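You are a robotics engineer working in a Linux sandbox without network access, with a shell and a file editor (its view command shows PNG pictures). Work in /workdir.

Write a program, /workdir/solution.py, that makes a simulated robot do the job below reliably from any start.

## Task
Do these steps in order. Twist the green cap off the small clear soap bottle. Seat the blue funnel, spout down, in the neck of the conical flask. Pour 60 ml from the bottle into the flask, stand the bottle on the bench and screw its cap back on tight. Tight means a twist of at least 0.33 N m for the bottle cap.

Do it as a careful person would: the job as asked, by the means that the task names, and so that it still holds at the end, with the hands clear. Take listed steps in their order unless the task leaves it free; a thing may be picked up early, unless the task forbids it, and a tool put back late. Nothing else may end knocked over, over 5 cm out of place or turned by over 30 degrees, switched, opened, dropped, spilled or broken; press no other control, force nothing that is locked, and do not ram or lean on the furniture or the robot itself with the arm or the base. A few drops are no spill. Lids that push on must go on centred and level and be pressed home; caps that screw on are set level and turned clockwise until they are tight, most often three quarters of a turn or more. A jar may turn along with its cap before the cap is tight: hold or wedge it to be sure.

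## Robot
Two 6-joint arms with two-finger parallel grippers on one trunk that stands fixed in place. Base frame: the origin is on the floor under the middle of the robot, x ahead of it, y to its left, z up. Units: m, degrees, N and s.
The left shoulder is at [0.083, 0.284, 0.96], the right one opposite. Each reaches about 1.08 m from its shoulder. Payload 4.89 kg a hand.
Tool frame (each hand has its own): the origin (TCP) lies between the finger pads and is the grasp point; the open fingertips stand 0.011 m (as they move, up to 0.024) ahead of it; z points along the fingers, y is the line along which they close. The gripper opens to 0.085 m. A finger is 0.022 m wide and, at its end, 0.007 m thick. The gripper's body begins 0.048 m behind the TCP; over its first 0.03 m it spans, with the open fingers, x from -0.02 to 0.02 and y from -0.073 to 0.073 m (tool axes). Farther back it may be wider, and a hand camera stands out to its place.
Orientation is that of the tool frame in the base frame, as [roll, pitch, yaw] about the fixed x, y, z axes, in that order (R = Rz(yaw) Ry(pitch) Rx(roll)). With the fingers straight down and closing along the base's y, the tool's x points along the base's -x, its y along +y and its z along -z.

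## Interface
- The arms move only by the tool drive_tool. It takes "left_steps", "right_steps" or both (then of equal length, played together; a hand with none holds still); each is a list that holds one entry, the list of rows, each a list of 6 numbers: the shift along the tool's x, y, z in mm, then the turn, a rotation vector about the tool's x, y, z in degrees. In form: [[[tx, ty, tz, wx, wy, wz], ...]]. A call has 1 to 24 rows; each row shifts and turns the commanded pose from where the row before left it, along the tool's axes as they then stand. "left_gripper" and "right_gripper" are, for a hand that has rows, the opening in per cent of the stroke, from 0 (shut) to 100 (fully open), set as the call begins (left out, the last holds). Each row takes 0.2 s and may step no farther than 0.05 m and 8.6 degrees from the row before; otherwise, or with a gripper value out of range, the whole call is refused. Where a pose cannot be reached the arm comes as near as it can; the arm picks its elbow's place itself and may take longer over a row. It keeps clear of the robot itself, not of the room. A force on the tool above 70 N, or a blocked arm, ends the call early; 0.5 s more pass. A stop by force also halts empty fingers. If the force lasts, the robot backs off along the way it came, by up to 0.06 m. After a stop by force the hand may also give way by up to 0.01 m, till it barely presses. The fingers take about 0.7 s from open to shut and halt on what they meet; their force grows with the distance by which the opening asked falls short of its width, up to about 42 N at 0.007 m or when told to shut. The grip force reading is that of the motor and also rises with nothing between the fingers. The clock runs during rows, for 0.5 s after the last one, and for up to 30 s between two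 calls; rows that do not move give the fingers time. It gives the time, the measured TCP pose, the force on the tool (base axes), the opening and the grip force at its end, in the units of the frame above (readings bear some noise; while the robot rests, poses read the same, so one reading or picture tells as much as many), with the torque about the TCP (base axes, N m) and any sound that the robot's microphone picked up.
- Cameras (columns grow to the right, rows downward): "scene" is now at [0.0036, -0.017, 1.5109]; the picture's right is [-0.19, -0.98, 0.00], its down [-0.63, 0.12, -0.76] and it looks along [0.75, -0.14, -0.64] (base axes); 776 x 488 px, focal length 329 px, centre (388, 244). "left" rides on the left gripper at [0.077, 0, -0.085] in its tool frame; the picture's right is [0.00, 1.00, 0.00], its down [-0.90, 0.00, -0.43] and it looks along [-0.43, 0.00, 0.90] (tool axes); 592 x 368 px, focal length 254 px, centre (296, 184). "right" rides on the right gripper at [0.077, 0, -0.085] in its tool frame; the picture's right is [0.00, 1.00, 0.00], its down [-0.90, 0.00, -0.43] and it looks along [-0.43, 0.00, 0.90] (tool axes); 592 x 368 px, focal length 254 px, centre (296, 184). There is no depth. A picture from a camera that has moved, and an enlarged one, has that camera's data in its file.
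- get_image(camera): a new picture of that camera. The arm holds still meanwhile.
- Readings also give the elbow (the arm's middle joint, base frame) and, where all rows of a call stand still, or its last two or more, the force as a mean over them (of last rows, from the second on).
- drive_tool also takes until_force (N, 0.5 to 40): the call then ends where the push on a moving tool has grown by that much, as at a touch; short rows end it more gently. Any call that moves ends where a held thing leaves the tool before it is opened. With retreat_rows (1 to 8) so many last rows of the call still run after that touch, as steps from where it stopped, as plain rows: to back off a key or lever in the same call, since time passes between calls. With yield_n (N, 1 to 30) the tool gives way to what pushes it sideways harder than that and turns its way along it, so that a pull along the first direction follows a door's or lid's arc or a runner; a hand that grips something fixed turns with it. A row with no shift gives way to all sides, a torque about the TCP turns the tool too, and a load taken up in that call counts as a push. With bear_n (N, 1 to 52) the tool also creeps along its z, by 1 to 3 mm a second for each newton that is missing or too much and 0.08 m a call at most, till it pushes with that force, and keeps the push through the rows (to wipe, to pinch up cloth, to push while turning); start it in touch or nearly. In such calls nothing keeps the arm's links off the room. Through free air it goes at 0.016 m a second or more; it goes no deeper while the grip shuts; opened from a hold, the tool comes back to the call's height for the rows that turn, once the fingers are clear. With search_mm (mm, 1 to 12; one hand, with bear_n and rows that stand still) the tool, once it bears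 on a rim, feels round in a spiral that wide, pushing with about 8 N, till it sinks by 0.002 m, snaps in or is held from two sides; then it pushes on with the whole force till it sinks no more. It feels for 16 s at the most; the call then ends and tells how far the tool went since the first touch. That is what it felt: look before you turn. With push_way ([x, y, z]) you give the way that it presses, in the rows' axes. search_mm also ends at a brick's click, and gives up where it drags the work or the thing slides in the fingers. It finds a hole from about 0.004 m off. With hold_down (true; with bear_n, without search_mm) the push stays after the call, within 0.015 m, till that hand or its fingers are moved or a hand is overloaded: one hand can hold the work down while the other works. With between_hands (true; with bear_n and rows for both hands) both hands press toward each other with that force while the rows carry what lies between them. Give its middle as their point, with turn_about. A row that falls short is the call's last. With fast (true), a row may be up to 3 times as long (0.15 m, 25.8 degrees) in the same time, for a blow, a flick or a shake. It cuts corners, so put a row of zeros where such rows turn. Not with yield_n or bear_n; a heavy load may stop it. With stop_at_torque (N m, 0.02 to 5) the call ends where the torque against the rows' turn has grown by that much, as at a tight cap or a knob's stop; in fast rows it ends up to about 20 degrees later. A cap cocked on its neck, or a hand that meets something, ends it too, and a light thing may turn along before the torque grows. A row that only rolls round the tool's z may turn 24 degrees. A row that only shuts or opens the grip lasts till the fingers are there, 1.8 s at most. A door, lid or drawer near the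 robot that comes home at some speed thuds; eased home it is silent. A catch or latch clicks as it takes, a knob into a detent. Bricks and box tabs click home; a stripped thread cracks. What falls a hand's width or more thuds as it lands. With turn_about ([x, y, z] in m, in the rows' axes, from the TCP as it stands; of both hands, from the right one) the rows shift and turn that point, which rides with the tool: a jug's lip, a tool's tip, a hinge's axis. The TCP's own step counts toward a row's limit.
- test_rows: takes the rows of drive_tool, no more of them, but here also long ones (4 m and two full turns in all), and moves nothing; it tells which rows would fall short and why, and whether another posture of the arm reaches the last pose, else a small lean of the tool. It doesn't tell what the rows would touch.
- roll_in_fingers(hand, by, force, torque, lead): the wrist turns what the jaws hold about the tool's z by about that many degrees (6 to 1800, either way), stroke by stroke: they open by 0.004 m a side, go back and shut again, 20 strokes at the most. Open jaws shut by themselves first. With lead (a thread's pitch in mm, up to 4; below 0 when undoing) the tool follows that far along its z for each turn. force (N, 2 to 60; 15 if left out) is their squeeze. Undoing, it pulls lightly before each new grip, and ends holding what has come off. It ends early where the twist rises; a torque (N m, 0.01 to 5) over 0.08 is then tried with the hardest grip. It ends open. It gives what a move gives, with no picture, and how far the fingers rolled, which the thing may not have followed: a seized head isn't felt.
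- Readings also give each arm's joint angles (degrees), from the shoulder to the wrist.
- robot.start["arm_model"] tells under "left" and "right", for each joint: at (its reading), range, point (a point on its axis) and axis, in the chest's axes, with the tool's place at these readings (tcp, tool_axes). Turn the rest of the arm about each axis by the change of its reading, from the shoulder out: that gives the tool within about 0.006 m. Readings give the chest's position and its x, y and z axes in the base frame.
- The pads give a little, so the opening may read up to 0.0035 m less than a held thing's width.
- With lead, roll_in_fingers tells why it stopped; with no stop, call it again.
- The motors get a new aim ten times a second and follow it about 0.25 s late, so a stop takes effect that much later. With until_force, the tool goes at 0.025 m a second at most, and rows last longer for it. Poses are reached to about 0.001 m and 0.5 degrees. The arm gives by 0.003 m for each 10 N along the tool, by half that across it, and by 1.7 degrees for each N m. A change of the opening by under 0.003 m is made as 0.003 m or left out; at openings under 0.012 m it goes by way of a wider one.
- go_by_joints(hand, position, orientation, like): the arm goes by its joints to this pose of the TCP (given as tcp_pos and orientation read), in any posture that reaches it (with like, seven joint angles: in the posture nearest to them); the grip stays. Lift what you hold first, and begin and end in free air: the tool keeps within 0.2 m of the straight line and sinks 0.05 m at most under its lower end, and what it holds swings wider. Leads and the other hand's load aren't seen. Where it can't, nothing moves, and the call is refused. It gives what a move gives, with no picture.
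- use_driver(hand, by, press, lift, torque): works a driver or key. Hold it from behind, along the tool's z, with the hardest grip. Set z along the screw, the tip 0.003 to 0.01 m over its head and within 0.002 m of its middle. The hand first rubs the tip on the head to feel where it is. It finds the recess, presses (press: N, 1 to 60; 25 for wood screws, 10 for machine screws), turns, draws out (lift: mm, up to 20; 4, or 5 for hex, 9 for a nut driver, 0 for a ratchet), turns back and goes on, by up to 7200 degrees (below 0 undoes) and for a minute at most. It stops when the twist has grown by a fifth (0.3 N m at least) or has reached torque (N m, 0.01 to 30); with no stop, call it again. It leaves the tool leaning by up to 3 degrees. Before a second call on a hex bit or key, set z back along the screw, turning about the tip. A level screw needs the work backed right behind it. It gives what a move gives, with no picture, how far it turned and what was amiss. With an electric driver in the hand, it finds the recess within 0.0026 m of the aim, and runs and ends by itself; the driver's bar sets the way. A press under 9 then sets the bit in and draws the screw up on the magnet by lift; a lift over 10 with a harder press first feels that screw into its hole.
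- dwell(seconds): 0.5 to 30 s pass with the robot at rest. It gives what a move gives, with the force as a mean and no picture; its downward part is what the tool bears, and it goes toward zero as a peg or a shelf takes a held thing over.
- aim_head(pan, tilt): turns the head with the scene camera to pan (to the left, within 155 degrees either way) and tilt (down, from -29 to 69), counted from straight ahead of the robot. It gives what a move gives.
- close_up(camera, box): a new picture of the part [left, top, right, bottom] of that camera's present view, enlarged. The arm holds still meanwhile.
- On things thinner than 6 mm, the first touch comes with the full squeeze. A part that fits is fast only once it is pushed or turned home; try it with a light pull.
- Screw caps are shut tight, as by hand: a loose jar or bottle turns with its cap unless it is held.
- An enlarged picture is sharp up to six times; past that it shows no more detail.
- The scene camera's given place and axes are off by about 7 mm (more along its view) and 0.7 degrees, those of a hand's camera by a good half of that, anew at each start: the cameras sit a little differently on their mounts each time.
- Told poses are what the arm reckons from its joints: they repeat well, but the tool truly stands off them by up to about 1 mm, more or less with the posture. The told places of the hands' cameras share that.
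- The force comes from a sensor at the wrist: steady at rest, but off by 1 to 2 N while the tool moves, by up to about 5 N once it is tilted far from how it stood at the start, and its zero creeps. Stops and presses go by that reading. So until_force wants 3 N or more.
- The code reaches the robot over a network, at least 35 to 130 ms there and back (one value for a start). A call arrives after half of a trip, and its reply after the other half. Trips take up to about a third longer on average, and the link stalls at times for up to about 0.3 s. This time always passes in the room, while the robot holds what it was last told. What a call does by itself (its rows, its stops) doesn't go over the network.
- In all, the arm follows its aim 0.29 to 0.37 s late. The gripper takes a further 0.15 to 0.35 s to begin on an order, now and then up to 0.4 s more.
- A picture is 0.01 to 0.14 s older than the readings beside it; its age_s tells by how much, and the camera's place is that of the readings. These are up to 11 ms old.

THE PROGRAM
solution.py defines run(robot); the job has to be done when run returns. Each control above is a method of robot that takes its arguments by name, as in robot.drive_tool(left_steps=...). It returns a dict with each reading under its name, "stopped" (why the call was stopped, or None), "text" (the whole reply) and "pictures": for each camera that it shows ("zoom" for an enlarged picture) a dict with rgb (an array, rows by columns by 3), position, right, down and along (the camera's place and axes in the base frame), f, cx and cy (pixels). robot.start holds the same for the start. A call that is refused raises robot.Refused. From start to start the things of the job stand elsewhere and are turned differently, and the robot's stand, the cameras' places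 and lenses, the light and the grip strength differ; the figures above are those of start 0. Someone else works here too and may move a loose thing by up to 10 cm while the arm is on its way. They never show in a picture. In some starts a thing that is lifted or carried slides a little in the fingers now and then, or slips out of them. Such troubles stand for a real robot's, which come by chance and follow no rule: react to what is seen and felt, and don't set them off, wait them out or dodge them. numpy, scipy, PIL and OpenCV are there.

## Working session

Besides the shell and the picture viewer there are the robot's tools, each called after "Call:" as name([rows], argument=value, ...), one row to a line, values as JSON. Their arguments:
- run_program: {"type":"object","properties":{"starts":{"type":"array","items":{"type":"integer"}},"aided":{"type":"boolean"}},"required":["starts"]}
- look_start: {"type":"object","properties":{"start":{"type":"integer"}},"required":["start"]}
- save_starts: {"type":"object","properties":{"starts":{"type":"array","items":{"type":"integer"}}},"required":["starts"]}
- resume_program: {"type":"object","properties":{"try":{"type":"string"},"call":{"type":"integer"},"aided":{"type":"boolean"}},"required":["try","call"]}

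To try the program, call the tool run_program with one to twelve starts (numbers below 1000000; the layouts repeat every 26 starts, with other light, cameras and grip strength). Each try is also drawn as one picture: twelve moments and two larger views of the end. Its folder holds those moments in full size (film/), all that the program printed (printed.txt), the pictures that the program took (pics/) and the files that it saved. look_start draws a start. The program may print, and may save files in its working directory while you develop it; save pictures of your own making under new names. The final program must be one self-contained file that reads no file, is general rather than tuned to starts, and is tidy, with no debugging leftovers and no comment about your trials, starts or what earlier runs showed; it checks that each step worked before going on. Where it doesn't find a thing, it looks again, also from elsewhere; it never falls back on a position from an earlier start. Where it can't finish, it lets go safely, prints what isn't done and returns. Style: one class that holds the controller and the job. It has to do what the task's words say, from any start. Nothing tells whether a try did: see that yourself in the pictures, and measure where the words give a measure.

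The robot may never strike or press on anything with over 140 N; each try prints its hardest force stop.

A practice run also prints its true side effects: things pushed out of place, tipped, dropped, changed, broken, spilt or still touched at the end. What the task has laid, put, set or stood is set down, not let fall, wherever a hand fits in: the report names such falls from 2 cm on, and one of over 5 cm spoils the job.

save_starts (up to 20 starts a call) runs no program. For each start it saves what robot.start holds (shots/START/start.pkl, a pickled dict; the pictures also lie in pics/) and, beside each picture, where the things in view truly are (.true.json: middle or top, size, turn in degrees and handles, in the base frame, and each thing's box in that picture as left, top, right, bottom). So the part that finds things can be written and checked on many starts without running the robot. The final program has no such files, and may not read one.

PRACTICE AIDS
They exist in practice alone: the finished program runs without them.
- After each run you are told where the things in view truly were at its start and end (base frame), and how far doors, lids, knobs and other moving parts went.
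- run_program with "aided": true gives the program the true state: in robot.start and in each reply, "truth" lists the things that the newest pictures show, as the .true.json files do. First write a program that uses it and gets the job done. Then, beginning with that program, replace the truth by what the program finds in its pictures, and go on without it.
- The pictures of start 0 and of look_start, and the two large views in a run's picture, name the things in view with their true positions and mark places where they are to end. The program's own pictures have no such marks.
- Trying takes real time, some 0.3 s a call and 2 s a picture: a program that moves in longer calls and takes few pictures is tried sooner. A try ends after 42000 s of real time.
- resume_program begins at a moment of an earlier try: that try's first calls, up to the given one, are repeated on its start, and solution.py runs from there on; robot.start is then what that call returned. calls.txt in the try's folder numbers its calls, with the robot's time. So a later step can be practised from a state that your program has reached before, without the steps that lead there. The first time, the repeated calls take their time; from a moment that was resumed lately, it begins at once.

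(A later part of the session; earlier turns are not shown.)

```bash
cd /workdir; sed -n 1,560p job.py
```

```text
"""Uncap the soap bottle, seat the funnel in the flask, pour 60 ml through it and cap the bottle again."""
from contextlib import contextmanager
from types import SimpleNamespace

import cv2
import numpy as np
from numpy.linalg import norm
from scipy.ndimage import map_coordinates
from scipy.spatial.distance import cdist
from scipy.spatial.transform import Rotation

AHEAD, LEFT, UP = np.eye(3)
BENCH = 0.8
SIDE = {'left': -1, 'right': 1}
OTHER = {'left': 'right', 'right': 'left'}

# The things are bodies of revolution: (radius, height) along their own axes, in m.
SHAPES = {
    'bottle': [(0, 0), (0.0303, 0), (0.0303, 0.0955), (0.0145, 0.12), (0.0145, 0.138), (0, 0.138)],
    'cap': [(0, 0), (0.01835, 0), (0.01835, 0.017), (0, 0.017)],
    'funnel': [(0, 0), (0.0571, 0), (0.0571, 0.006), (0.0082, 0.0708), (0.0052, 0.125), (0, 0.125)],
    'flask': [(0, 0), (0.0372, 0), (0.0416, 0.0075), (0.0188, 0.1003), (0.0188, 0.135), (0, 0.135)],
}
# A thing on its side: the height of its origin and the slope of its axis.
LYING = {'cap': (0.01835, 0), 'funnel': (0.0547, 23.5)}
FLASK_INSIDE = np.array([(0.0323, 0.003), (0.0394, 0.0072), (0.0165, 0.1)])
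# What the bottle keeps (ml) when it is tipped by so many degrees.
CAPACITY = np.array([(60, 252), (70, 220), (74, 195), (78, 163), (86, 92), (90, 58), (96, 19), (104, 0)])
WANTED = 60
# Less than this (ml) lies in the flask as drops and shows no level. A pool's edge stands this far (m) above its level.
PUDDLE = 20
MENISCUS = 0.002
CAP_SEAT = 0.1228
FUNNEL_SEAT = 0.1995
STEADY_GRIP = 0.062
POUR_GRIP = 0.042
CAP_GRIP = 0.025
THREAD = 3
TIGHT = 0.5
PINCH = 29
ROOMY = 0.03
DARK, GREEN, BLUE, WATERY = range(4)
TINT = {'bottle': WATERY, 'flask': DARK, 'cap': GREEN, 'funnel': BLUE}

# A hand camera's nominal place and axes in the tool frame, and the edges of an open finger (mm)
# by which its real mounting is measured: from, to, and the way to the darker side.
EYE = np.array([0.077, 0, -0.085])
EYE_AXES = np.array([[0, -0.90276, -0.43017], [1, 0, 0], [0, -0.43017, 0.90276]])
FINGER_EDGES = np.array([
    [(11, 45.2, 8.36), (11, 48.4, 8.36), (0, 0, -1)],
    [(6, 42.68, 11.6), (-5, 42.68, 11.6), (0, 0, -1)],
    [(-10.82, 42.68, 1.4), (-10.82, 42.66, -25.6), (1, 0, 0)],
    [(11, 44.24, 4.4), (11, 44.22, -26.6), (0, -1, 0)],
    [(11, 49.36, -5.6), (11, 49.35, -25.6), (0, 1, 0)],
    [(11, 46.2, -29), (11, 48.6, -29), (0, 0, -1)]]) / 1000

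# Balls (x, y, z, radius) that wrap the gripper's body, its camera and the last wrist link.
HAND_BALLS = np.array([
    (0, 0.05, -0.062, 0.025), (0, -0.05, -0.062, 0.025), (0, 0, -0.066, 0.024), (0, 0, -0.095, 0.041),
    (0, 0, -0.13, 0.041), (0, 0, -0.165, 0.042), (0, 0, -0.2, 0.044), (0, 0, -0.242, 0.047),
    (0, 0, -0.265, 0.044), (0.084, 0, -0.102, 0.026), (0.053, 0, -0.102, 0.015)])


class SoapJob:
    """Controller for the two arms and the job that they do."""

    def __init__(self, robot):
        self.robot = robot
        self.read = robot.start
        self.model = robot.start.get('arm_model')
        self.lens = dict(robot.start.get('pictures') or {})
        self.mount = {camera: (np.zeros(3), np.eye(3)) for camera in ('scene', 'left', 'right')}
        self.things = {}
        self.doubt = {}
        self.held = {'left': None, 'right': None}
        self.astray = set()
        self.fallen = {}
        self.capped = True
        self.tight = False
        self.seated = False
        self.edge = 0.5
        self.machine = None
        self.tab = None
        self.poured = 0
        self.doses = []
        self.content = 250

    # ------------------------------------------------------------------ geometry

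    @staticmethod
    def unit(v):
        return np.asarray(v, float) / norm(v)

    def turn(self, axis, degrees):
        return Rotation.from_rotvec(self.unit(axis) * np.radians(degrees)).as_matrix()

    def angle(self, a, b):
        return np.degrees(np.arctan2(norm(np.cross(a, b)), a @ b))

    def frame(self, axis, toward):
        """Axes whose z is `axis` and whose x leans to `toward`."""
        z = self.unit(axis)
        y = self.unit(np.cross(z, toward))
        return np.column_stack([np.cross(y, z), y, z])

    def aim(self, azimuth, pitch, roll=0):
        """Tool axes with the fingers pitched down; at roll 0 the camera hangs below them."""
        return self.turn(UP, azimuth) @ self.turn(LEFT, 90 + pitch) @ self.turn(UP, roll)

    @staticmethod
    def grid(x, y, z):
        return np.mgrid[-x:x + 1, -y:y + 1, -z:z + 1].reshape(3, -1).T

    def level(self, azimuth):
        return self.turn(UP, azimuth) @ AHEAD

    def where(self, name):
        """Origin and axis of a thing, in the base frame."""
        if name == 'cap' and self.capped:
            origin, axis = self.where('bottle')
            return origin + CAP_SEAT * axis, axis
        if name == 'funnel' and self.seated:
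            return self.things['flask'][0] + FUNNEL_SEAT * UP, -UP
        for hand, load in self.held.items():
            if load and load.name == name:
                p, R = self.pose(hand)
                return p + R @ load.origin, R @ load.axis
        return self.things[name]

    def put(self, name, origin, axis):
        """Notes where a thing has been seen."""
        if name == 'cap' and self.capped:
            name, origin = 'bottle', origin - CAP_SEAT * axis
        if name == 'funnel' and self.seated:
            name, origin, axis = 'flask', np.r_[origin[:2], BENCH], UP
        for hand, load in self.held.items():
            if load and load.name == name:
                p, R = self.pose(hand)
                load.origin, load.axis = R.T @ (origin - p), R.T @ axis
                return
        self.things[name] = (origin, axis)

    def middle(self, name):
        origin, axis = self.where(name)
        return origin + axis * SHAPES[name][-1][1] / 2

    # ------------------------------------------------------------------ the arms' reach and room

    def pose(self, hand):
        angles = self.read[hand + '_orientation']
        return np.array(self.read[hand + '_tcp_pos']), Rotation.from_euler('xyz', angles, degrees=True).as_matrix()

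    def flip(self, hand):
        """1 in the wrist's usual posture; -1 in the one that keeps it over level fingers."""
        return 1 if self.read[hand + '_joint angles'][5] > 0 else -1

    def base(self, hand):
        return np.array(self.read['chest position']) + self.model[hand]['point'][0]

    def bearing(self, hand, p):
        way = p - self.base(hand)
        return np.degrees(np.arctan2(way[1], way[0]))

    def posture(self, hand, p, R, flip):
        """Joint angles and link directions for a tool pose; `fits` tells if the arm can take it."""
        side, z = SIDE[hand], R[:, 2]
        wrist = p - 0.242 * z - self.base(hand)
        heading = np.arctan2(wrist[1], wrist[0]) - side * np.arcsin(min(1, 0.134 / norm(wrist[:2])))
        out = np.array([np.cos(heading), np.sin(heading), 0])
        across = np.array([-out[1], out[0], 0])
        link = -flip * self.unit(np.cross(across, z))
        far, high = (wrist - 0.1 * link) @ out, wrist[2] - 0.1 * link[2]
        elbow = np.arccos(np.clip((far ** 2 + high ** 2 - 0.425 ** 2 - 0.392 ** 2) / (2 * 0.425 * 0.392), -1, 1))
        lean = np.arctan2(far, high) - np.arctan2(0.392 * np.sin(elbow), 0.425 + 0.392 * np.cos(elbow))
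        joints = np.degrees([side * heading, lean, 0, elbow, lean + elbow - np.arctan2(link @ out, link[2]) + np.pi / 2,
                             flip * np.arccos(np.clip(side * across @ z, -1, 1)),
                             side * np.arctan2(link @ R[:, 1], -link @ R[:, 0])])
        joints[4] = (joints[4] + 76) % 360 - 76
        low, top = np.array(self.model[hand]['range']).T
        spare = np.array([3, 3, 0, 6, 3, 3, 2])
        fits = np.all((joints >= low + spare) & (joints <= top - spare)) and abs(joints[5]) > 12
        return SimpleNamespace(joints=joints, fits=fits, link=link, inward=side * across,
                               elbow=self.base(hand) + 0.425 * (np.sin(lean) * out + np.cos(lean) * UP))

    def hand_balls(self, hand, width=None):
        """Balls round the gripper, in its tool frame."""
        half = (self.read[hand + '_width'] if width is None else width) / 2
        ahead = 0.013 * (1 - (half / 0.0426) ** 3)
        fingers = [(0, s * (half + y), z + ahead, r) for s in (1, -1)
                   for y, z, r in ((0.004, 0, 0.012), (0.008, -0.018, 0.014), (0.016, -0.038, 0.018))]
        return np.vstack([fingers, HAND_BALLS])

    def load_balls(self, hand):
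        """Small balls on the skin of what a hand holds, in its tool frame."""
        load = self.held[hand]
        if not load:
            return np.zeros((0, 4))
        radius, height = np.array(SHAPES[load.name][1:-1]).T
        heights = np.linspace(0, height[-1], 7)
        x, y, z = self.frame(load.axis, LEFT + 0.3 * AHEAD).T
        ring = np.array([np.cos(a) * x + np.sin(a) * y for a in np.arange(10) * np.pi / 5])
        skin = load.origin + heights[:, None, None] * z + np.interp(heights, height, radius)[:, None, None] * ring
        return np.c_[skin.reshape(-1, 3), np.full(70, 0.004)]

    def arm_balls(self, hand, p, R, arm, width=None):
        """Balls round the whole arm in the base frame."""
        tool = self.hand_balls(hand, width)
        knee = p - 0.242 * R[:, 2] - 0.1 * arm.link
        balls = [(*(knee + 0.05 * arm.link), 0.042), (*(knee - 0.02 * arm.link), 0.046)]
        balls += [(*(knee - k * arm.inward), 0.044) for k in (0.05, 0.1, 0.145)]
        balls += [(*(arm.elbow + t * (knee - 0.127 * arm.inward - arm.elbow)), 0.046) for t in np.arange(0.15, 1, 0.14)]
        balls += [(*(arm.elbow + k * arm.inward), 0.07) for k in (0.03, 0.14)]
        balls += [(*(arm.elbow + t * (self.base(hand) - arm.elbow) + 0.138 * arm.inward), 0.06) for t in (0.2, 0.4, 0.6)]
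        return np.vstack([np.c_[p + tool[:, :3] @ R.T, tool[:, 3]], balls])

    def standing_balls(self, hand):
        p, R = self.pose(hand)
        return self.arm_balls(hand, p, R, self.posture(hand, p, R, self.flip(hand)))

    def swept_balls(self, hand, poses, flip, width=None):
        """Balls round an arm and round its load over these poses; None if one is out of reach."""
        arms, loads = [], []
        load = self.load_balls(hand)
        for p, R in poses:
            arm = self.posture(hand, p, R, flip)
            if not arm.fits:
                return None
            arms.append(self.arm_balls(hand, p, R, arm, width))
            loads.append(np.c_[p + load[:, :3] @ R.T, load[:, 3]])
        return np.vstack(arms), np.vstack(arms + loads)

    @staticmethod
    def apart(some, others):
        return (cdist(some[:, :3], others[:, :3]) - some[:, 3:] - others[:, 3]).min()

    def gap(self, name, points):
        """Distance of points from a thing; below zero inside it."""
        origin, axis = self.where(name)
        shape = np.array(SHAPES[name], float)
        height = (points - origin) @ axis
        flat = np.c_[norm(points - origin - height[:, None] * axis, axis=1), height]
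        start, run = shape[:-1], np.diff(shape, axis=0)
        t = np.clip(((flat[:, None] - start) * run).sum(2) / (run ** 2).sum(1), 0, 1)
        distance = norm(flat[:, None] - start - t[..., None] * run, axis=2).min(1)
        inside = flat[:, 0] < np.interp(height, shape[1:-1, 1], shape[1:-1, 0], 0, 0)
        return np.where(inside, -distance, distance)

    def room(self, hand, poses, flip=None, skip=(), width=None):
        """Least clearance of an arm and its load over these poses; -1 if one is out of reach."""
        swept = self.swept_balls(hand, poses, flip or self.flip(hand), width)
        if swept is None:
            return -1
        arms, balls = swept
        centres, radii = balls[:, :3], balls[:, 3]
        over_bench = np.hypot(np.maximum(self.edge - arms[:, 0], 0), np.maximum(arms[:, 2] - BENCH, 0)) - arms[:, 3]
        gaps = [over_bench + np.where(arms[:, 3] < 0.015, 0.03, 0.02)]
        if self.machine is not None:
            outside = np.c_[self.machine - centres[:, :2], centres[:, 2] - BENCH - 0.2]
            gaps.append(norm(np.maximum(outside, 0), axis=1) - radii)
        in_hand = [item.name for item in (self.held[hand],) if item]
        gaps += [self.gap(name, centres) - radii for name in self.things if name not in (*skip, *in_hand)]
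        if self.seated and self.tab is not None and 'funnel' not in skip:
            gaps.append(norm(centres - self.where('funnel')[0] - 0.066 * self.tab, axis=1) - radii - 0.013)
        if 'arm' not in skip or self.held[OTHER[hand]]:
            gaps.append(self.apart(balls, self.standing_balls(OTHER[hand])))
        return min(g.min() for g in gaps)

    def line(self, hand, start, end, flip=None, step=0.04, swing=7):
        """Poses along a straight way on which the last joint turns evenly, so that it never winds up."""
        (p0, R0), (p1, R1) = start, end
        flip = flip or self.flip(hand)
        roll0, roll1 = (self.posture(hand, p, R, flip).joints[6] for p, R in (start, end))
        normal = np.cross(R0[:, 2], R1[:, 2]) + 1e-9 * R0[:, 0]
        bend = self.angle(R0[:, 2], R1[:, 2])
        count = int(max(norm(p1 - p0) / step, bend / swing, abs(roll1 - roll0) / swing)) + 1
        while True:
            poses = [start]
            for t in np.arange(1, count) / count:
                p, R = p0 + t * (p1 - p0), self.turn(normal, t * bend) @ R0
                roll = roll0 + t * (roll1 - roll0) - self.posture(hand, p, R, flip).joints[6]
                poses.append((p, R @ self.turn(UP, SIDE[hand] * roll)))
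            poses.append(end)
            worst = min(np.trace(a[1].T @ b[1]) for a, b in zip(poses, poses[1:]))
            if np.degrees(np.arccos(np.clip((worst - 1) / 2, -1, 1))) < swing + 1 or count > 150:
                return poses[1:]
            count = int(count * 1.3) + 1

    def chain(self, hand, stops, flip=None, **pace):
        return [pose for a, b in zip(stops, stops[1:]) for pose in self.line(hand, a, b, flip, **pace)]

    def cruise(self, hand, p, R, flip=None, extra=0):
        """The pose over `p` from which on the hand and its load pass above the things, drawn in if need be."""
        flip = flip or self.flip(hand)
        load = self.load_balls(hand)
        balls = self.arm_balls(hand, p, R, self.posture(hand, p, R, flip))[:22]
        balls = np.vstack([balls, np.c_[p + load[:, :3] @ R.T, load[:, 3]]])
        rise = BENCH + 0.17 + extra - (balls[:, 2] - balls[:, 3]).min()
        high = p + UP * max(rise, 0)
        for _ in range(12):
            if rise <= 0 or self.posture(hand, high, R, flip).joints[3] > 16:
                break
            high = high - 0.01 * self.level(self.bearing(hand, p))
        return high, R

    # ------------------------------------------------------------------ moving

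    def call(self, control, **arguments):
        try:
            reply = getattr(self.robot, control)(**arguments)
        except self.robot.Refused as refusal:
            raise RuntimeError(f'{control} was refused: {refusal}')
        if 'left_tcp_pos' in reply:
            self.read = reply
        return reply

    def follow(self, hand, poses, opening=None, **options):
        """Drives a hand through poses. Returns True if a touch that was asked for ended it."""
        p, R = self.pose(hand)
        for first in range(0, len(poses), 24):
            rows = []
            for p1, R1 in poses[first:first + 24]:
                rows.append([*map(float, R.T @ (p1 - p) * 1000),
                             *map(float, Rotation.from_matrix(R.T @ R1).as_rotvec(degrees=True))])
                p, R = p1, R1
            if opening is not None:
                options[hand + '_gripper'] = opening
            stopped = self.call('drive_tool', **{hand + '_steps': [rows]}, **options)['stopped']
            self.check_loads(stopped or '')
            if stopped and ('until_force' in options or 'search_mm' in options):
                return True
            if stopped:
                raise RuntimeError(f'the {hand} arm stopped: {stopped}')
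        reached, turned = self.pose(hand)
        if norm(reached - p) > 0.015 or self.angle(turned[:, 2], R[:, 2]) > 5:
            raise RuntimeError(f'the {hand} arm fell short')
        return False

    def check_loads(self, stopped):
        for hand, load in self.held.items():
            gone = 'left the tool' in stopped and f'({hand} hand)' in stopped
            if load and (gone or self.read[hand + '_width'] < load.width - 0.004):
                self.things[load.name] = self.where(load.name)
                self.held[hand] = None
                self.astray.add(load.name)
                raise RuntimeError(f'the {load.name} slipped out of the {hand} hand')

    def go(self, hand, p, R=None, step=0.03, swing=6, **options):
        here = self.pose(hand)
        return self.follow(hand, self.line(hand, here, (p, here[1] if R is None else R), step=step, swing=swing), **options)

    def trim(self, hand, p, R):
        """Takes out what is left of the error after a move."""
        for _ in range(2):
            at, turned = self.pose(hand)
            if norm(at - p) < 0.0007 and Rotation.from_matrix(turned.T @ R).magnitude() < 0.009:
                break
            self.follow(hand, [(p, R)] * 2)

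    def creep(self, hand, p, R=None, force=6):
        """A slow move that is not meant to touch anything."""
        if self.go(hand, p, R, step=0.005, until_force=force):
            raise RuntimeError(f'the {hand} hand met something')

    def travel(self, hand, p, R, opening=None):
        """Goes up, across above the things, and down to a pose."""
        here, goal = self.pose(hand), (p, R)
        pace = dict(step=0.03, swing=6) if self.held[hand] else {}
        tight = [max(0, ROOMY - self.room(hand, [end])) for end in (here, goal)]
        best, most = None, 0.004
        for extra, inward in [(extra, inward) for inward in (0, 0.1, 0.2) for extra in (0, 0.06, 0.12, 0.2)]:
            rise, descent = self.cruise(hand, *here, extra=extra), self.cruise(hand, *goal, extra=extra)
            detour = [(q - inward * AHEAD, S) for q, S in (rise, descent) if inward]
            legs = [self.chain(hand, stops, **pace) for stops in ([here, rise], [rise, *detour, descent], [descent, goal])]
            room = min(self.room(hand, leg) + min(allowance, 0.05) for leg, allowance in zip(legs, (tight[0], 0, tight[1])))
            if room > most:
                best, most = sum(legs, []), room
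            if most > ROOMY - 0.004:
                break
        if best is None:
            raise RuntimeError(f'no free way for the {hand} arm')
        self.follow(hand, best, opening)

    def lookout(self, hand, flip):
        side = SIDE[hand]
        return np.array([0.55, -0.36 * side, 1.2]), self.aim(30 * side, 42) if flip > 0 else self.aim(20 * side, 15, 180)

    def park(self, hand, flip=None):
        """Takes a hand to its lookout beside the work, and there into the wrist posture asked for."""
        p, R = self.lookout(hand, self.flip(hand))
        at, turned = self.pose(hand)
        if norm(at - p) > 0.01 or np.trace(turned.T @ R) < 2.99:
            self.travel(hand, p, R)
        if not self.held[hand] and self.read[hand + '_width'] < 0.08:
            self.fingers(hand, 100)
        if flip and flip != self.flip(hand):
            p, R = self.lookout(hand, flip)
            self.call('go_by_joints', hand=hand, position=p.tolist(),
                      orientation=Rotation.from_matrix(R).as_euler('xyz', degrees=True).tolist(),
                      like=self.posture(hand, p, R, flip).joints.tolist())
            if flip != self.flip(hand):
                raise RuntimeError(f'the {hand} wrist did not turn over')

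    def fingers(self, hand, opening):
        self.follow(hand, [self.pose(hand)] * 2, opening)
        return self.read[hand + '_width']

    def take(self, hand, name, least, most):
        """Shuts the fingers on a thing and checks its width."""
        origin, axis = self.where(name)
        width = self.fingers(hand, 0)
        if not least <= width <= most:
            self.astray.add(name)
            raise RuntimeError(f'the {hand} fingers shut to {width:.4f} m, not on the {name}')
        p, R = self.pose(hand)
        load = SimpleNamespace(name=name, origin=R.T @ (origin - p), axis=R.T @ axis, width=width)
        if width > 0.012:
            load.origin[1] -= (load.origin - load.origin @ load.axis * load.axis)[1]
        self.held[hand] = load
        self.doubt[name] = 0.002 ** 2 * np.eye(2)
        self.fallen.pop(name, None)

    def let_go(self, hand, opening):
        load = self.held[hand]
        p, R = self.pose(hand)
        self.things[load.name] = (p + R @ load.origin, R @ load.axis)
        self.held[hand] = None
        self.doubt[load.name] = 0.005 ** 2 * np.eye(2)
        self.fingers(hand, opening)

    # ------------------------------------------------------------------ seeing

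    def camera(self, name, picture=None):
        """A camera's true place and axes, and its picture in the tints that bring out the things."""
        shift, twist = self.mount[name]
        told = picture or self.lens[name]
        axes = np.column_stack([told['right'], told['down'], told['along']])
        eye = np.array(told['position'])
        if name != 'scene':
            p, R = self.pose(name)
            eye, axes = p + R @ EYE, axes if picture else R @ EYE_AXES
        view = SimpleNamespace(name=name, eye=eye + axes @ shift, axes=axes @ twist, f=told['f'], rgb=told['rgb'],
                               centre=np.array([told['cx'], told['cy']]), size=np.array(told['rgb'].shape[1::-1]))
        if picture:
            red, green, blue = np.log(cv2.GaussianBlur(told['rgb'].astype(np.float32), (0, 0), 0.8) + 12).transpose(2, 0, 1)
            light = red + green + blue
            view.blinds = np.vstack([self.standing_balls(hand)[:6 if hand == name else None] for hand in SIDE])
            view.tints = np.stack([-light / 0.24, (green - (red + blue) / 2) / 0.12, (blue - red) / 0.25,
                                   (blue + green - 2 * red) / 0.07 - light / 0.5])
            view.blurred = {1: view.tints}
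        return view

    @staticmethod
    def project(view, points):
        seen = (points - view.eye) @ view.axes
        return view.centre + view.f * seen[..., :2] / np.maximum(seen[..., 2:], 1e-3)

    def picture(self, name, box=None):
        if box is None:
            picture = self.call('get_image', camera=name)['pictures'][name]
            self.lens[name] = picture
        else:
            picture = self.call('close_up', camera=name, box=[int(v) for v in box])['pictures']['zoom']
        return self.camera(name, picture)

    def close_up(self, name, point, radius):
        """An enlarged picture of a ball of space, or None if that camera does not see it."""
        view = self.camera(name)
        depth = (point - view.eye) @ view.axes[:, 2]
        centre = self.project(view, point)
        if depth < 0.03 or np.any(centre < 5) or np.any(centre > view.size - 5):
            return None
        stretch = norm(point - view.eye) / depth
        half = np.clip(view.f * radius * stretch / depth, view.size[1] / 12, view.size[1] / 2) * view.size / view.size[1]
        corner = np.clip(centre - half, 0, view.size - 2 * half)
        return self.picture(name, [*corner, *(corner + 2 * half)])

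    @staticmethod
    def behind(balls, eye, points):
        """For each point, whether one of the balls stands between it and the eye."""
        ways = points - eye
        t = np.clip(ways @ (balls[:, :3] - eye).T / (ways ** 2).sum(1)[:, None], 0, 1)
        return np.any(norm(eye + t[..., None] * ways[:, None] - balls[:, :3], axis=2) < 0.7 * balls[:, 3], axis=1)

    def hidden(self, name, point):
        """Whether an arm stands between a camera and a point."""
        balls = np.vstack([self.standing_balls(hand) for hand in SIDE if hand != name])
        return self.behind(balls, self.camera(name).eye, point[None])[0]

    def outline(self, name, origin, axis, eye):
        """Points and outward normals of a thing's outline as seen from `eye`, and the tint that shows it."""
        r, s = np.array(SHAPES[name]).T
        high = (eye - origin) @ axis
        x, y, _ = self.frame(axis, eye - origin).T
        far = (eye - origin) @ x
        length = np.hypot(np.diff(r), np.diff(s))
        out, up = np.diff(s) / length, -np.diff(r) / length
        step = length.sum() / 70
        marks = []
        for i in range(len(length)):
            cosine = (out[i] * r[i] + up[i] * (s[i] - high)) / (out[i] * far + 1e-12)
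            if abs(cosine) < 1:
                count = max(1, int(length[i] / step))
                marks += [(r[i] + t * (r[i + 1] - r[i]), s[i] + t * (s[i + 1] - s[i]), sign * np.arccos(cosine), out[i], up[i])
                          for t in (np.arange(count) + 0.5) / count for sign in (1, -1)]
            if i and out[i - 1] * up[i] > up[i - 1] * out[i]:
                for a in np.linspace(0, 2 * np.pi, max(12, int(2 * np.pi * r[i] / step)), endpoint=False):
                    before, after = (out[j] * (r[i] - far * np.cos(a)) + up[j] * (s[i] - high) for j in (i - 1, i))
                    if before * after < 0:
                        marks.append((r[i], s[i], a, abs(after) * out[i - 1] + abs(before) * out[i],
                                      abs(after) * up[i - 1] + abs(before) * up[i]))
        radius, height, around, outward, upward = np.array(marks).T[..., None]
        radial = np.cos(around) * x + np.sin(around) * y
        points, normals = origin + radius * radial + height * axis, outward * radial + upward * axis
        rays = (points - eye) / norm(points - eye, axis=1)[:, None]
        probes = points[:, None] + np.linspace(-1, 1, 61)[:, None] * s[-1] * rays[:, None] - origin
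        along = probes @ axis
        covered = norm(probes - along[..., None] * axis, axis=2) < np.interp(along, s[1:-1], r[1:-1], 0, 0) - 0.0004
        free = ~covered.any(1)
        if name == 'bottle':
            # The label hides its middle, and lower down the liquid shows better than the wall round it.
            free &= abs(height[:, 0] - 0.044) > 0.031
            points = points - (height < 0.044) * (0.002 * radial - 0.0045 * (height == 0) * axis)
        if name == 'flask':
            # At its foot the glass is too clear to see, but the floor within shows.
            inward = np.interp(height, (0, 0.0075, 0.01), (0.005, 0.0022, 0)) * np.cos(around) ** 2
            points = points - inward * radial + np.interp(height, (0, 0.0075), (0.003, 0)) * np.cos(around) ** 2 * axis
        return points[free], normals[free], np.full(free.sum(), TINT[name])

    @staticmethod
    def flat_normals(view, normals):
        flat = normals @ view.axes[:, :2]
        return flat / norm(flat, axis=1)[:, None]

    def scan(self, view, marks, shifts, blur=1.0):
        """How well edge marks fit the picture when they are moved by each of the shifts."""
        points, normals, tints = marks
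        blur = round(2 * blur) / 2
        if blur not in view.blurred:
            view.blurred[blur] = np.stack([cv2.GaussianBlur(tint, (0, 0), blur * 0.7) for tint in view.tints])
        images = view.blurred[blur]
        normals = self.flat_normals(view, normals) * (blur + 0.3)
        pixels = self.project(view, points + shifts[:, None])
        inner, outer = (np.clip((pixels + sign * normals).astype(int), 0, view.size - 1) for sign in (-1, 1))
        rise = images[tints, inner[..., 1], inner[..., 0]] - images[tints, outer[..., 1], outer[..., 0]]
        return np.clip(rise, -1, 1).mean(1)

    def edges(self, view, marks, reach):
        """For each mark: how far out (m) the picture's edge lies, how clear it is, a pixel's size, and if it is in sight."""
        points, normals, tints = marks
        pixel = ((points - view.eye) @ view.axes[:, 2]).clip(0.01) / view.f
        span = np.clip(reach / np.median(pixel), 2, 60)
        steps = np.arange(-np.ceil(span) - 1.5, np.ceil(span) + 2, 0.5)
        start = self.project(view, points)
        spots = start[:, None] + self.flat_normals(view, normals)[:, None] * steps[:, None] - 0.5
        values = np.zeros(spots.shape[:2])
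        for tint in set(tints):
            chosen = tints == tint
            values[chosen] = map_coordinates(view.tints[tint], spots[chosen].T[::-1], order=1, mode='nearest').T
        rise, steps = values[:, :-6] - values[:, 6:], steps[3:-3]
        peak = (np.sign(rise) * np.sqrt(abs(rise)) * np.exp(-0.4 * (steps / span) ** 2)).argmax(1).clip(1, len(steps) - 2)
```

```bash
cd /workdir; sed -n 560,1000p job.py
```

```text
        peak = (np.sign(rise) * np.sqrt(abs(rise)) * np.exp(-0.4 * (steps / span) ** 2)).argmax(1).clip(1, len(steps) - 2)
        rows = np.arange(len(peak))
        for _ in range(2):
            peak = (peak + np.stack([rise[rows, peak + k] for k in (-1, 0, 1)]).argmax(0) - 1).clip(1, len(steps) - 2)
        before, at, after = (rise[rows, peak + k] for k in (-1, 0, 1))
        offset = steps[peak] + 0.5 * np.clip((before - after) / (2 * np.minimum(before - 2 * at + after, -1e-6)), -1, 1)
        seen = np.all((start > 3) & (start < view.size - 3), axis=1) & ~self.behind(view.blinds, view.eye, points)
        slant = norm(normals @ view.axes[:, :2], axis=1) / norm(normals, axis=1)
        return offset * pixel * slant, np.clip(at, 0, 1) * seen, pixel, seen

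    def align(self, views, marks_from, pivot, axes, spread, reach, start=np.zeros(3)):
        """Moves a rigid model until its edge marks lie on the pictures' edges.

        `spread` is how far it may be expected to shift (m) along `axes` and to turn (degrees) about them.
        Returns the shift, the rotation about the pivot, and for each view the share of marks that fit."""
        scale = np.r_[spread[:3], np.radians(spread[3:])]
        state = np.r_[axes.T @ start, 0, 0, 0] / np.maximum(scale, 1e-9)
        for narrowing in (1, 0.7, 0.4, 0.25, 0.15, 0.1, 0.1):
            shift = axes @ (state * scale)[:3]
            rotation = Rotation.from_rotvec(axes @ (state * scale)[3:]).as_matrix()
            slopes, misses, trusts, tolerances, shares = [], [], [], [], []
            for view in views:
                points, normals, tints = marks_from(rotation.T @ (view.eye - pivot - shift) + pivot)
                arms = (points - pivot) @ rotation.T
                normals = normals @ rotation.T / norm(normals, axis=1)[:, None]
                miss, clear, pixel, seen = self.edges(view, (pivot + shift + arms, normals, tints), reach * narrowing)
                fitting = (abs(miss) < np.maximum(1.3 * pixel, 0.0006 * len(views))) * np.clip(2 * clear, 0, 1)
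                shares.append(fitting.mean() / max(seen.mean(), 0.6))
                slopes.append(np.c_[normals @ axes, np.cross(arms, normals) @ axes] * scale)
                misses.append(miss)
                trusts.append(clear / (pixel + 0.0005 * pixel * view.f) ** 2)
                tolerances.append(np.maximum(0.7 * pixel, 0.35 * reach * narrowing))
            slope, miss, trust, tolerance = map(np.concatenate, (slopes, misses, trusts, tolerances))
            change = np.zeros(6)
            for _ in range(5):
                weight = trust / (1 + ((miss - slope @ change) / tolerance) ** 2) ** 2
                change = np.linalg.solve(slope.T @ (slope * weight[:, None]) + np.eye(6), slope.T @ (weight * miss) - state)
            state = state + change
        return axes @ (state * scale)[:3], Rotation.from_rotvec(axes @ (state * scale)[3:]).as_matrix(), shares

    def remount(self, view, marks_from, shifts, spread, reach, blur):
        """Corrects a camera's mounting so that things whose places are known appear where they are."""
        start = shifts[self.scan(view, marks_from(view.eye), shifts, blur).argmax()]
        shift, rotation, (share,) = self.align([view], marks_from, view.eye, view.axes, spread, reach, start)
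        if share > 0.45:
            old_shift, old_twist = self.mount[view.name]
            self.mount[view.name] = (old_shift - old_twist @ view.axes.T @ rotation.T @ shift,
                                     old_twist @ view.axes.T @ rotation.T @ view.axes)
        return share > 0.45

    def calibrate_hand(self, hand):
        """Measures a hand camera's mounting from the open fingers in its picture."""
        view = self.picture(hand, [136, 168, 456, 367])
        view.blinds = view.blinds[:0]
        p, R = self.pose(hand)
        R = view.axes @ self.mount[hand][1].T @ EYE_AXES.T
        lines = np.vstack([FINGER_EDGES, FINGER_EDGES * [1, -1, 1]]) @ R.T
        first, last, darker = (np.repeat(lines[:, i], 8, axis=0) for i in range(3))
        points = p + first + np.tile(np.linspace(0, 1, 8), len(lines))[:, None] * (last - first)

        def marks_from(eye):
            normals = np.cross(points - eye, last - first)
            return points, -np.sign((normals * darker).sum(1))[:, None] * normals, np.full(len(points), DARK)

        shifts = self.grid(13, 11, 15) / 1000 @ R.T
        return self.remount(view, marks_from, shifts, [0.004] * 3 + [0.25] * 3, 0.001, 3)

    def standing(self, name, spot):
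        """Origin and axis of a thing that rests in its present way at a spot of the bench."""
        if name == 'funnel' and self.seated:
            return np.r_[spot[:2], BENCH + FUNNEL_SEAT], -UP
        height, axis = self.fallen.get(name, (CAP_SEAT * (name == 'cap' and self.capped), UP))
        return np.r_[spot[:2], BENCH + height], axis

    def resting(self, name, spot):
        """The origins and axes with which a thing can rest on the bench, its middle over a spot."""
        ways = [(0, UP)] + [(0.017, -UP)] * (name == 'cap')
        if name in LYING:
            ways += [(LYING[name][0], self.aim(azimuth, LYING[name][1])[:, 2]) for azimuth in range(0, 360, 15)]
        return [(np.r_[spot[:2] - axis[:2] * SHAPES[name][-1][1] / 2, BENCH + height], axis) for height, axis in ways]

    def search(self, view, name, around, span):
        """The likeliest spots for a standing thing within `span` of a spot, best first."""
        found = []
        step = 0.003
        block = self.grid(10, 10, 0) * step
        for dx in np.arange(-span[0], span[0] + 0.03, 20 * step):
            for dy in np.arange(-span[1], span[1] + 0.03, 20 * step):
                origin, axis = self.standing(name, around[:2] + [dx, dy])
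                centre = self.project(view, origin)
                if np.all((centre > -20) & (centre < view.size + 20)):
                    blur = max(1, 0.002 * view.f / norm(origin - view.eye))
                    scores = self.scan(view, self.outline(name, origin, axis, view.eye), block, blur)
                    found.append((scores.max(), origin + block[scores.argmax()]))
        spots = []
        for score, spot in sorted(found, key=lambda item: -item[0]):
            if score > 0.2 and all(norm(spot - earlier) > 0.02 for earlier in spots):
                spots.append(spot)
        return spots[:4]

    def confirm(self, camera, name, spot, margin=0.006):
        """Looks closely at a spot. If the thing rests there, gives its origin, the doubt about it and the share that fits."""
        origin, axis = self.standing(name, spot)
        radius, height = np.max(SHAPES[name], axis=0)
        centre = origin + axis * height / 2
        view = None if self.hidden(camera, centre) else self.close_up(camera, centre, np.hypot(radius, height / 2) + margin)
        if view is None:
            return None
        count = int(margin / 0.0015)
        start = self.likeliest(name, [view], [(0, origin, axis)], self.grid(count, count, 1) * 0.0015, 0.0015)[1] - origin
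        shift, _, (share,) = self.align([view], lambda eye: self.outline(name, origin, axis, eye), origin, np.eye(3),
                                        [0.02, 0.02, 0.001, 0, 0, 0], 0.003, start)
        # A camera tells direction well and distance poorly; the known height makes up for that unless the view is flat.
        distance, ray = norm(centre - view.eye), self.unit(centre - view.eye)
        along = np.outer(ray, ray)
        weight = (np.eye(3) - along) / (0.001 + 0.003 * distance) ** 2 + along / (0.001 + 0.03 * distance) ** 2
        doubt = np.linalg.inv(weight[:2, :2])
        origin = origin + np.r_[shift[:2] + doubt @ weight[:2, 2] * shift[2], 0]
        self.note('confirm', camera, name, origin.round(4), round(share, 2), shift[2].round(4))
        return SimpleNamespace(origin=origin, doubt=doubt, share=share) if share > 0.5 else None

    def note(self, *what):
        pass

    def overview(self):
        return self.close_up('scene', np.array([0.92, 0.02, BENCH + 0.03]), 0.36)

    def by_distance(self, point, first=None):
        return sorted(self.mount, key=lambda camera: (camera != first, norm(self.camera(camera).eye - point)))

    def find(self, name, cameras):
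        """Finds a resting thing from where the cameras are now: at its last place, else anywhere."""
        known = name in self.things or (name == 'cap' and 'bottle' in self.things)
        around = self.where(name)[0] if known else np.array([0.9, 0, BENCH])
        if known and any(self.sighted(name, self.confirm(camera, name, around, 0.009), 0.7) for camera in cameras):
            return True
        for camera in cameras:
            view = self.overview() if camera == 'scene' else self.picture(camera)
            for spot in self.search(view, name, around, (0.15, 0.15) if known else (0.3, 0.48)):
                if self.vacant(name, spot) and self.sighted(name, self.confirm(camera, name, spot)):
                    return True
        return False

    def sighted(self, name, sight, clear=0):
        """Weighs a sighting against what was known. One at odds with that counts only if so `clear` a share fits."""
        if sight is None:
            return False
        owner = self.owner(name)
        origin, doubt = sight.origin, sight.doubt
        if owner in self.doubt:
            before, vague = self.where(name)[0], self.doubt[owner] + 0.0007 ** 2 * np.eye(2)
            change = (origin - before)[:2]
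            weight = np.linalg.inv(vague + doubt)
            if change @ weight @ change < 3 ** 2:
                origin, doubt = before[:2] + vague @ weight @ change, vague @ weight @ doubt
            elif sight.share < clear:
                return False
        self.doubt[owner] = doubt
        self.put(name, *self.standing(name, origin))
        return True

    def owner(self, name):
        """The thing that this one sits on, or else itself."""
        return 'bottle' if name == 'cap' and self.capped else 'flask' if name == 'funnel' and self.seated else name

    def vacant(self, name, origin):
        """Whether no other known thing stands at this place."""
        others = [other for other in self.things if self.owner(other) != self.owner(name) and not self.holder_of(other)]
        return all(norm(self.where(other)[0][:2] - origin[:2]) > 0.04 for other in others)

    def map_bench(self, view):
        """Finds the bench's front edge and the near corner of the blue machine in the head camera's picture."""
        x, y = np.arange(0.45, 1.25, 0.003), np.arange(-0.35, 0.7, 0.003)

        def from_above(tint, height):
            pixels = self.project(view, np.stack(np.broadcast_arrays(x[:, None], y, height), -1)) - 0.5
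            return cv2.remap(view.tints[tint], *pixels.astype(np.float32).transpose(2, 0, 1), cv2.INTER_LINEAR,
                             borderMode=cv2.BORDER_REPLICATE)

        darkness = np.median(from_above(DARK, BENCH)[:, y < 0.25], axis=1)
        darker = darkness > np.median(darkness[(x > 0.8) & (x < 1.1)]) + 4
        self.edge = x[darker & (x < 0.85)].max(initial=0.5) + 0.01
        blueness = from_above(BLUE, BENCH + 0.012)
        blue = (blueness > np.median(blueness[x > self.edge]) + 1.6) & (x[:, None] > self.edge + 0.03)
        count, labels, stats, _ = cv2.connectedComponentsWithStats(
            cv2.morphologyEx(blue.astype(np.uint8), cv2.MORPH_OPEN, np.ones((5, 5))))
        for label in range(1, count):
            if stats[label, cv2.CC_STAT_AREA] * 0.003 ** 2 > 0.025:
                rows, columns = np.nonzero(labels == label)
                self.machine = np.array([np.percentile(x[rows], 0.5), np.percentile(y[columns], 0.3)])

    def survey(self):
        """Calibrates the cameras and finds the things, the bench's edge and the machine."""
        self.call('aim_head', pan=0, tilt=38)
        for hand in SIDE:
            self.go(hand, *self.lookout(hand, 1), step=0.04, swing=7, opening=100)
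        self.call('dwell', seconds=0.5)
        for hand in SIDE:
            if not self.calibrate_hand(hand):
                raise RuntimeError('no calibration')
        self.picture('scene')
        exact = {}
        for name in ('funnel', 'cap', 'flask'):
            if not self.find(name, ['scene']):
                raise RuntimeError(f'the {name} was not found')
            for camera in self.by_distance(self.where(name)[0])[:2]:
                sight = self.confirm(camera, name, self.where(name)[0], 0.036)
                if sight:
                    self.doubt.pop(self.owner(name))
                    self.sighted(name, sight)
                    exact[name] = sight.origin
                    break
        view = self.overview()

        def marks_from(eye):
            return [np.concatenate(part) for part in zip(*(self.outline(n, o, UP, eye) for n, o in exact.items()))]

        shifts = self.grid(26, 26, 0) * 0.0015 @ view.axes.T
        ok = self.remount(view, marks_from, shifts, [0.004, 0.004, 0.008, 0.45, 0.45, 0.45], 0.008, 2)
        self.note('scene calibrated', ok, list(exact))
        self.map_bench(self.picture('scene'))

    def vantages(self, point, first=None):
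        """Yields cameras to look with: as they are, then with the free arms drawn back, then from over the bench."""
        yield self.by_distance(point, first)
        free = [hand for hand in SIDE if not self.held[hand]]
        for hand in free:
            self.park(hand)
        yield self.by_distance(point)
        for hand in free:
            p, R = self.pose(hand)
            self.travel(hand, p + [0.12, 0.28 * SIDE[hand], 0], self.turn(UP, -25 * SIDE[hand]) @ R)
            yield [hand]
            self.park(hand)

    def mark(self, name):
        """The thing that best shows where this one is."""
        return 'cap' if name == 'bottle' and self.capped else name

    def locate(self, name, hand=None):
        """Finds a resting thing anew, best with the camera of the hand that has to do with it."""
        if not any(self.find(self.mark(name), cameras) for cameras in self.vantages(self.middle(name), hand)):
            raise RuntimeError(f'the {name} was not found')
        return self.where(name)[0]

    def review(self, target, point):
        """Looks again at the other things that stand round a point; tells whether one of them was moved."""
        moved = False
        for name in list(self.things):
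            before = self.where(name)[0]
            if self.owner(name) == name != self.owner(target) and not self.holder_of(name) and norm((before - point)[:2]) < 0.25:
                self.find(self.mark(name), [c for c in self.by_distance(before) if not self.hidden(c, self.middle(name))][:2])
                moved |= norm(self.where(name)[0] - before) > 0.012
        return moved

    def views_of(self, name, cameras, margin):
        radius, height = np.max(SHAPES[name], axis=0)
        centre = self.middle(name)
        views = [self.close_up(camera, centre, np.hypot(radius, height / 2) + margin)
                 for camera in cameras if not self.hidden(camera, centre)]
        return [view for view in views if view]

    def refine(self, name, views, origin, axis, shift, tilt):
        """Fits a thing's place and lean to pictures; gives them, and the best share of its outline that fits."""
        height = SHAPES[name][-1][1]
        pivot = origin + axis * height / 2
        move, rotation, shares = self.align(views, lambda eye: self.outline(name, origin, axis, eye), pivot,
                                            self.frame(axis, LEFT + 0.3 * AHEAD), [shift] * 3 + [tilt, tilt, 0],
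                                            shift + np.radians(tilt) * height / 2)
        self.note('refine', name, move.round(4), round(self.angle(axis, rotation @ axis), 2), np.round(shares, 2))
        return pivot + move + rotation @ (origin - pivot), rotation @ axis, max(shares)

    def likeliest(self, name, views, guesses, shifts, grain, stiffness=0):
        """Tries guesses (cost, origin, axis) at all the shifts; gives the best as (score, origin, axis)."""
        best = (-np.inf, None, None)
        for cost, origin, axis in guesses:
            scores = -cost - stiffness * norm(shifts, axis=1)
            for view in views:
                blur = max(1, 0.65 * grain * view.f / norm(origin - view.eye))
                scores += self.scan(view, self.outline(name, origin, axis, view.eye), shifts, blur) / len(views)
            if scores.max() > best[0]:
                best = (scores.max(), origin + shifts[scores.argmax()], axis)
        return best

    def examine(self, hand):
        """Measures how a thing lies in a hand, where it may have slid and swung between the pads."""
        name = self.held[hand].name
        views = self.views_of(name, self.mount, 0.012)
        if not views:
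            return False
        origin, axis = self.where(name)
        p, R = self.pose(hand)
        swings = [(abs(swing), self.turn(R[:, 1], swing)) for swing in range(-20, 21, 2)]
        guesses = [(0.004 * swing, p + turned @ (origin - p), turned @ axis) for swing, turned in swings]
        best = self.likeliest(name, views, guesses, self.grid(8, 0, 8) * 0.002 @ R.T, 0.002, 5)
        *found, share = self.refine(name, views, *best[1:], 0.002, 1.5)
        self.note('examine', name, (R.T @ (found[0] - origin)).round(4), round(self.angle(axis, found[1]), 1), round(best[0], 2))
        if share > 0.4:
            self.put(name, *found)
        return share > 0.4

    def perched(self, name, origin, axis, rise):
        """Measures a thing that should sit on another, perhaps askew or up to `rise` too high. None if it is not there."""
        with self.supposing():
            self.things[name] = (origin, axis)
            views = self.views_of(name, self.mount, 0.016)
        if not views:
            return None
        pivot = origin + axis * SHAPES[name][-1][1] / 2
        leans = [(np.hypot(x, y), self.turn([x, y, 1e-6], np.hypot(x, y))) for x, y, _ in self.grid(2, 2, 0) * 6]
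        guesses = [(0.003 * lean, pivot + turned @ (origin - pivot), turned @ axis) for lean, turned in leans]
        best = self.likeliest(name, views, guesses, self.grid(3, 3, 1 + round(rise / 0.004)) * 0.002 + rise / 2 * UP, 0.002, 3)
        *found, share = self.refine(name, views, *best[1:], 0.002, 2)
        return found if share > 0.5 else None

    def hollow(self, views, origin, axis):
        """Whether the cap's open end is the one that this axis points to: it shows a light rim round a dark inside."""
        view = max(views, key=lambda v: abs(self.unit(v.eye - origin) @ axis))
        facing = (view.eye - origin) @ axis > 0
        x, y, _ = self.frame(axis, view.eye - origin).T
        around = np.radians(np.linspace(-70, 70, 15))[:, None, None]
        rings = origin + 0.017 * facing * axis + np.arange(0.012, 0.0185, 0.0005)[:, None] * (np.cos(around) * x + np.sin(around) * y)
        dark = np.median(map_coordinates(view.tints[DARK], self.project(view, rings).T[::-1] - 0.5, order=1, mode='nearest'), axis=1)
        self.note('hollow', view.name, facing, dark.round(1))
        return (np.median(dark[:7]) - dark[8:].min() > 2.5) == facing

    def trace(self, name, cameras):
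        """Searches the bench for a thing that may lie in any way, and notes how it lies."""
        for camera in sorted(cameras, key='scene'.__ne__):
            view = self.overview() if camera == 'scene' else self.picture(camera)
            tiles = [tile for tile in self.grid(2, 4, 0) * 0.12 + [self.edge + 0.27, 0, BENCH]
                     if np.all(abs(self.project(view, tile) - view.centre) < view.size * 0.6)]
            found = [self.likeliest(name, [view], [(0, *rest) for rest in self.resting(name, tile)], self.grid(15, 15, 0) * 0.004, 0.004)
                     for tile in tiles]
            for _, *rest in sorted(found, key=lambda item: -item[0])[:3]:
                self.things[name] = rest
                views = self.views_of(name, self.mount, 0.015)
                if not views:
                    continue
                guesses = [(0, *rest) for rest in self.resting(name, self.middle(name))]
                _, *rest = self.likeliest(name, views, guesses, self.grid(7, 7, 0) * 0.002, 0.002)
                origin, axis, share = self.refine(name, views, *rest, 0.002, 4)
                if share > 0.55:
                    if abs(axis[2]) > 0.9:
                        origin, axis = np.r_[origin[:2], rest[0][2]], rest[1]
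                    if name == 'cap' and self.hollow(views, origin, axis):
                        origin, axis = origin + 0.017 * axis, -axis
                    self.things[name] = (origin, axis)
                    if axis[2] < 0.9:
                        self.fallen[name] = (origin[2] - BENCH, axis)
                    return True
        return False

    def retrieve(self, name):
        """Finds out where and how a thing has come to rest that got away from a hand."""
        self.fallen.pop(name, None)
        self.doubt.pop(name, None)
        self.things[name] = self.standing(name, self.where(name)[0])
        if name not in LYING:
            return self.locate(name)
        if name == 'cap':
            found = self.perched(name, self.locate('bottle') + CAP_SEAT * UP, UP, 0.016)
            if found:
                self.fallen[name] = (found[0][2] - BENCH, UP)
                self.things[name] = (found[0], UP)
        else:
            found = self.seated = self.perched(name, self.locate('flask') + FUNNEL_SEAT * UP, -UP, 0) is not None
        if not found and not any(self.trace(name, cameras) for cameras in self.vantages(self.middle(name))):
            raise RuntimeError(f'the {name} was not found again')

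    # ------------------------------------------------------------------ picking and placing

    def choose(self, hand, flip, options, skip=(), width=None):
        """Of (cost, poses) options, the one with the most clearance for its cost, as (merit, poses)."""
        best = (-1, None)
        for cost, poses in sorted(options, key=lambda option: option[0]):
            if ROOMY - cost <= best[0]:
                break
            room = self.room(hand, poses, flip, skip, width)
            if room > 0.004:
                descent = self.line(hand, poses[0], self.cruise(hand, *poses[0], flip), flip, step=0.05)
                room = min(room, ROOMY, self.room(hand, descent, flip, skip, width))
                stretch = max(0, 25 - min(self.posture(hand, p, R, flip).joints[3] for p, R in poses))
                if room > 0.004 and room - cost - 0.0005 * stretch > best[0]:
                    best = (room - cost - 0.0005 * stretch, poses)
        return best

    @staticmethod
    def run_in(p, R, length):
        return [(p - back * R[:, 2], R) for back in (length, length / 2, 0)]

    def bottle_grasp(self, hand, origin, height=STEADY_GRIP):
        """Level fingers round the bottle's body."""
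        p = np.r_[origin[:2], BENCH + height]
        options = []
        for swing in range(-72, 73, 6):
            R = self.aim(self.bearing(hand, p) + swing, 7, 180)
            options += [(0.0001 * abs(swing) + 0.15 * (0.07 - length), self.run_in(p - 0.006 * R[:, 2], R, length))
                        for length in (0.07, 0.02)]
        return self.choose(hand, -1, options, ('bottle', 'arm'), 0.085)

    def cap_grasp(self, hand, origin, facing=None):
        """Upright fingers round the cap, with the camera looking toward `facing` if that can be."""
        p = origin + CAP_GRIP * UP
        facing = self.bearing(hand, p) if facing is None else facing
        options = [(0.0001 * abs(swing), self.run_in(p, self.aim(facing + swing, 90), 0.06)) for swing in range(-90, 91, 15)]
        return self.choose(hand, 1, options, ('cap', 'bottle', 'arm') if origin[2] > BENCH + 0.1 else ('cap', 'arm'), 0.06)

    def slanting_grasp(self, hand, name, origin):
        """Slanting fingers round the slim end of a thing: the funnel's spout, a neck or the cap."""
        origin, axis = self.standing(name, origin)
        heading = np.degrees(np.arctan2(axis[1], axis[0]))
        if abs(axis[2]) > 0.9:
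            height, back, pitches = {'funnel': (0.103, 0.005, (45, 55, 35)), 'bottle': (0.135, 0.009, (45, 55, 35)),
                                     'flask': (0.12, 0.005, (45, 55, 35)), 'cap': (0.017, 0.013, (55, 65))}[name]
            p = np.r_[origin[:2], BENCH + height]
            ways = [(0.0001 * abs(swing), self.bearing(hand, p) + swing, pitch) for swing in range(-70, 71, 10) for pitch in pitches]
        elif name == 'funnel':
            p, back, ways = origin + 0.09 * axis, 0.013, [(0, heading + 180, pitch) for pitch in (50, 60, 70, 80)]
        else:
            p, back, ways = origin + 0.007 * axis, 0.014, [(0, heading, pitch) for pitch in (55, 70, 88)]
        options = []
        for cost, azimuth, pitch in ways:
            for roll in (0,) if name == 'funnel' and axis[2] > 0.9 else (0, 180):
                R = self.aim(azimuth, pitch, roll)
                options.append((cost + 0.0003 * abs(pitch - ways[0][2]) + 0.00002 * roll, self.run_in(p - back * R[:, 2], R, 0.07)))
        return self.choose(hand, 1, options, (name, self.mark(name), 'arm'), 0.06)

    def reach_for(self, hand, name, flip, grasp_at, opening):
        """Brings the open fingers round a resting thing, and looks again at each stage in case something was moved."""
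        if self.flip(hand) != flip:
            self.park(hand, flip)
        for _ in range(5):
            planned = self.where(name)[0]
            poses = grasp_at(planned)[1]
            if poses is None:
                raise RuntimeError(f'no room for the {hand} hand at the {name}')
            for stage, (p, R) in enumerate((self.cruise(hand, *poses[0]), poses[0], poses[-1])):
                shift, here = self.where(name)[0] - planned, self.pose(hand)
                if stage == 0:
                    self.travel(hand, p, R, opening)
```

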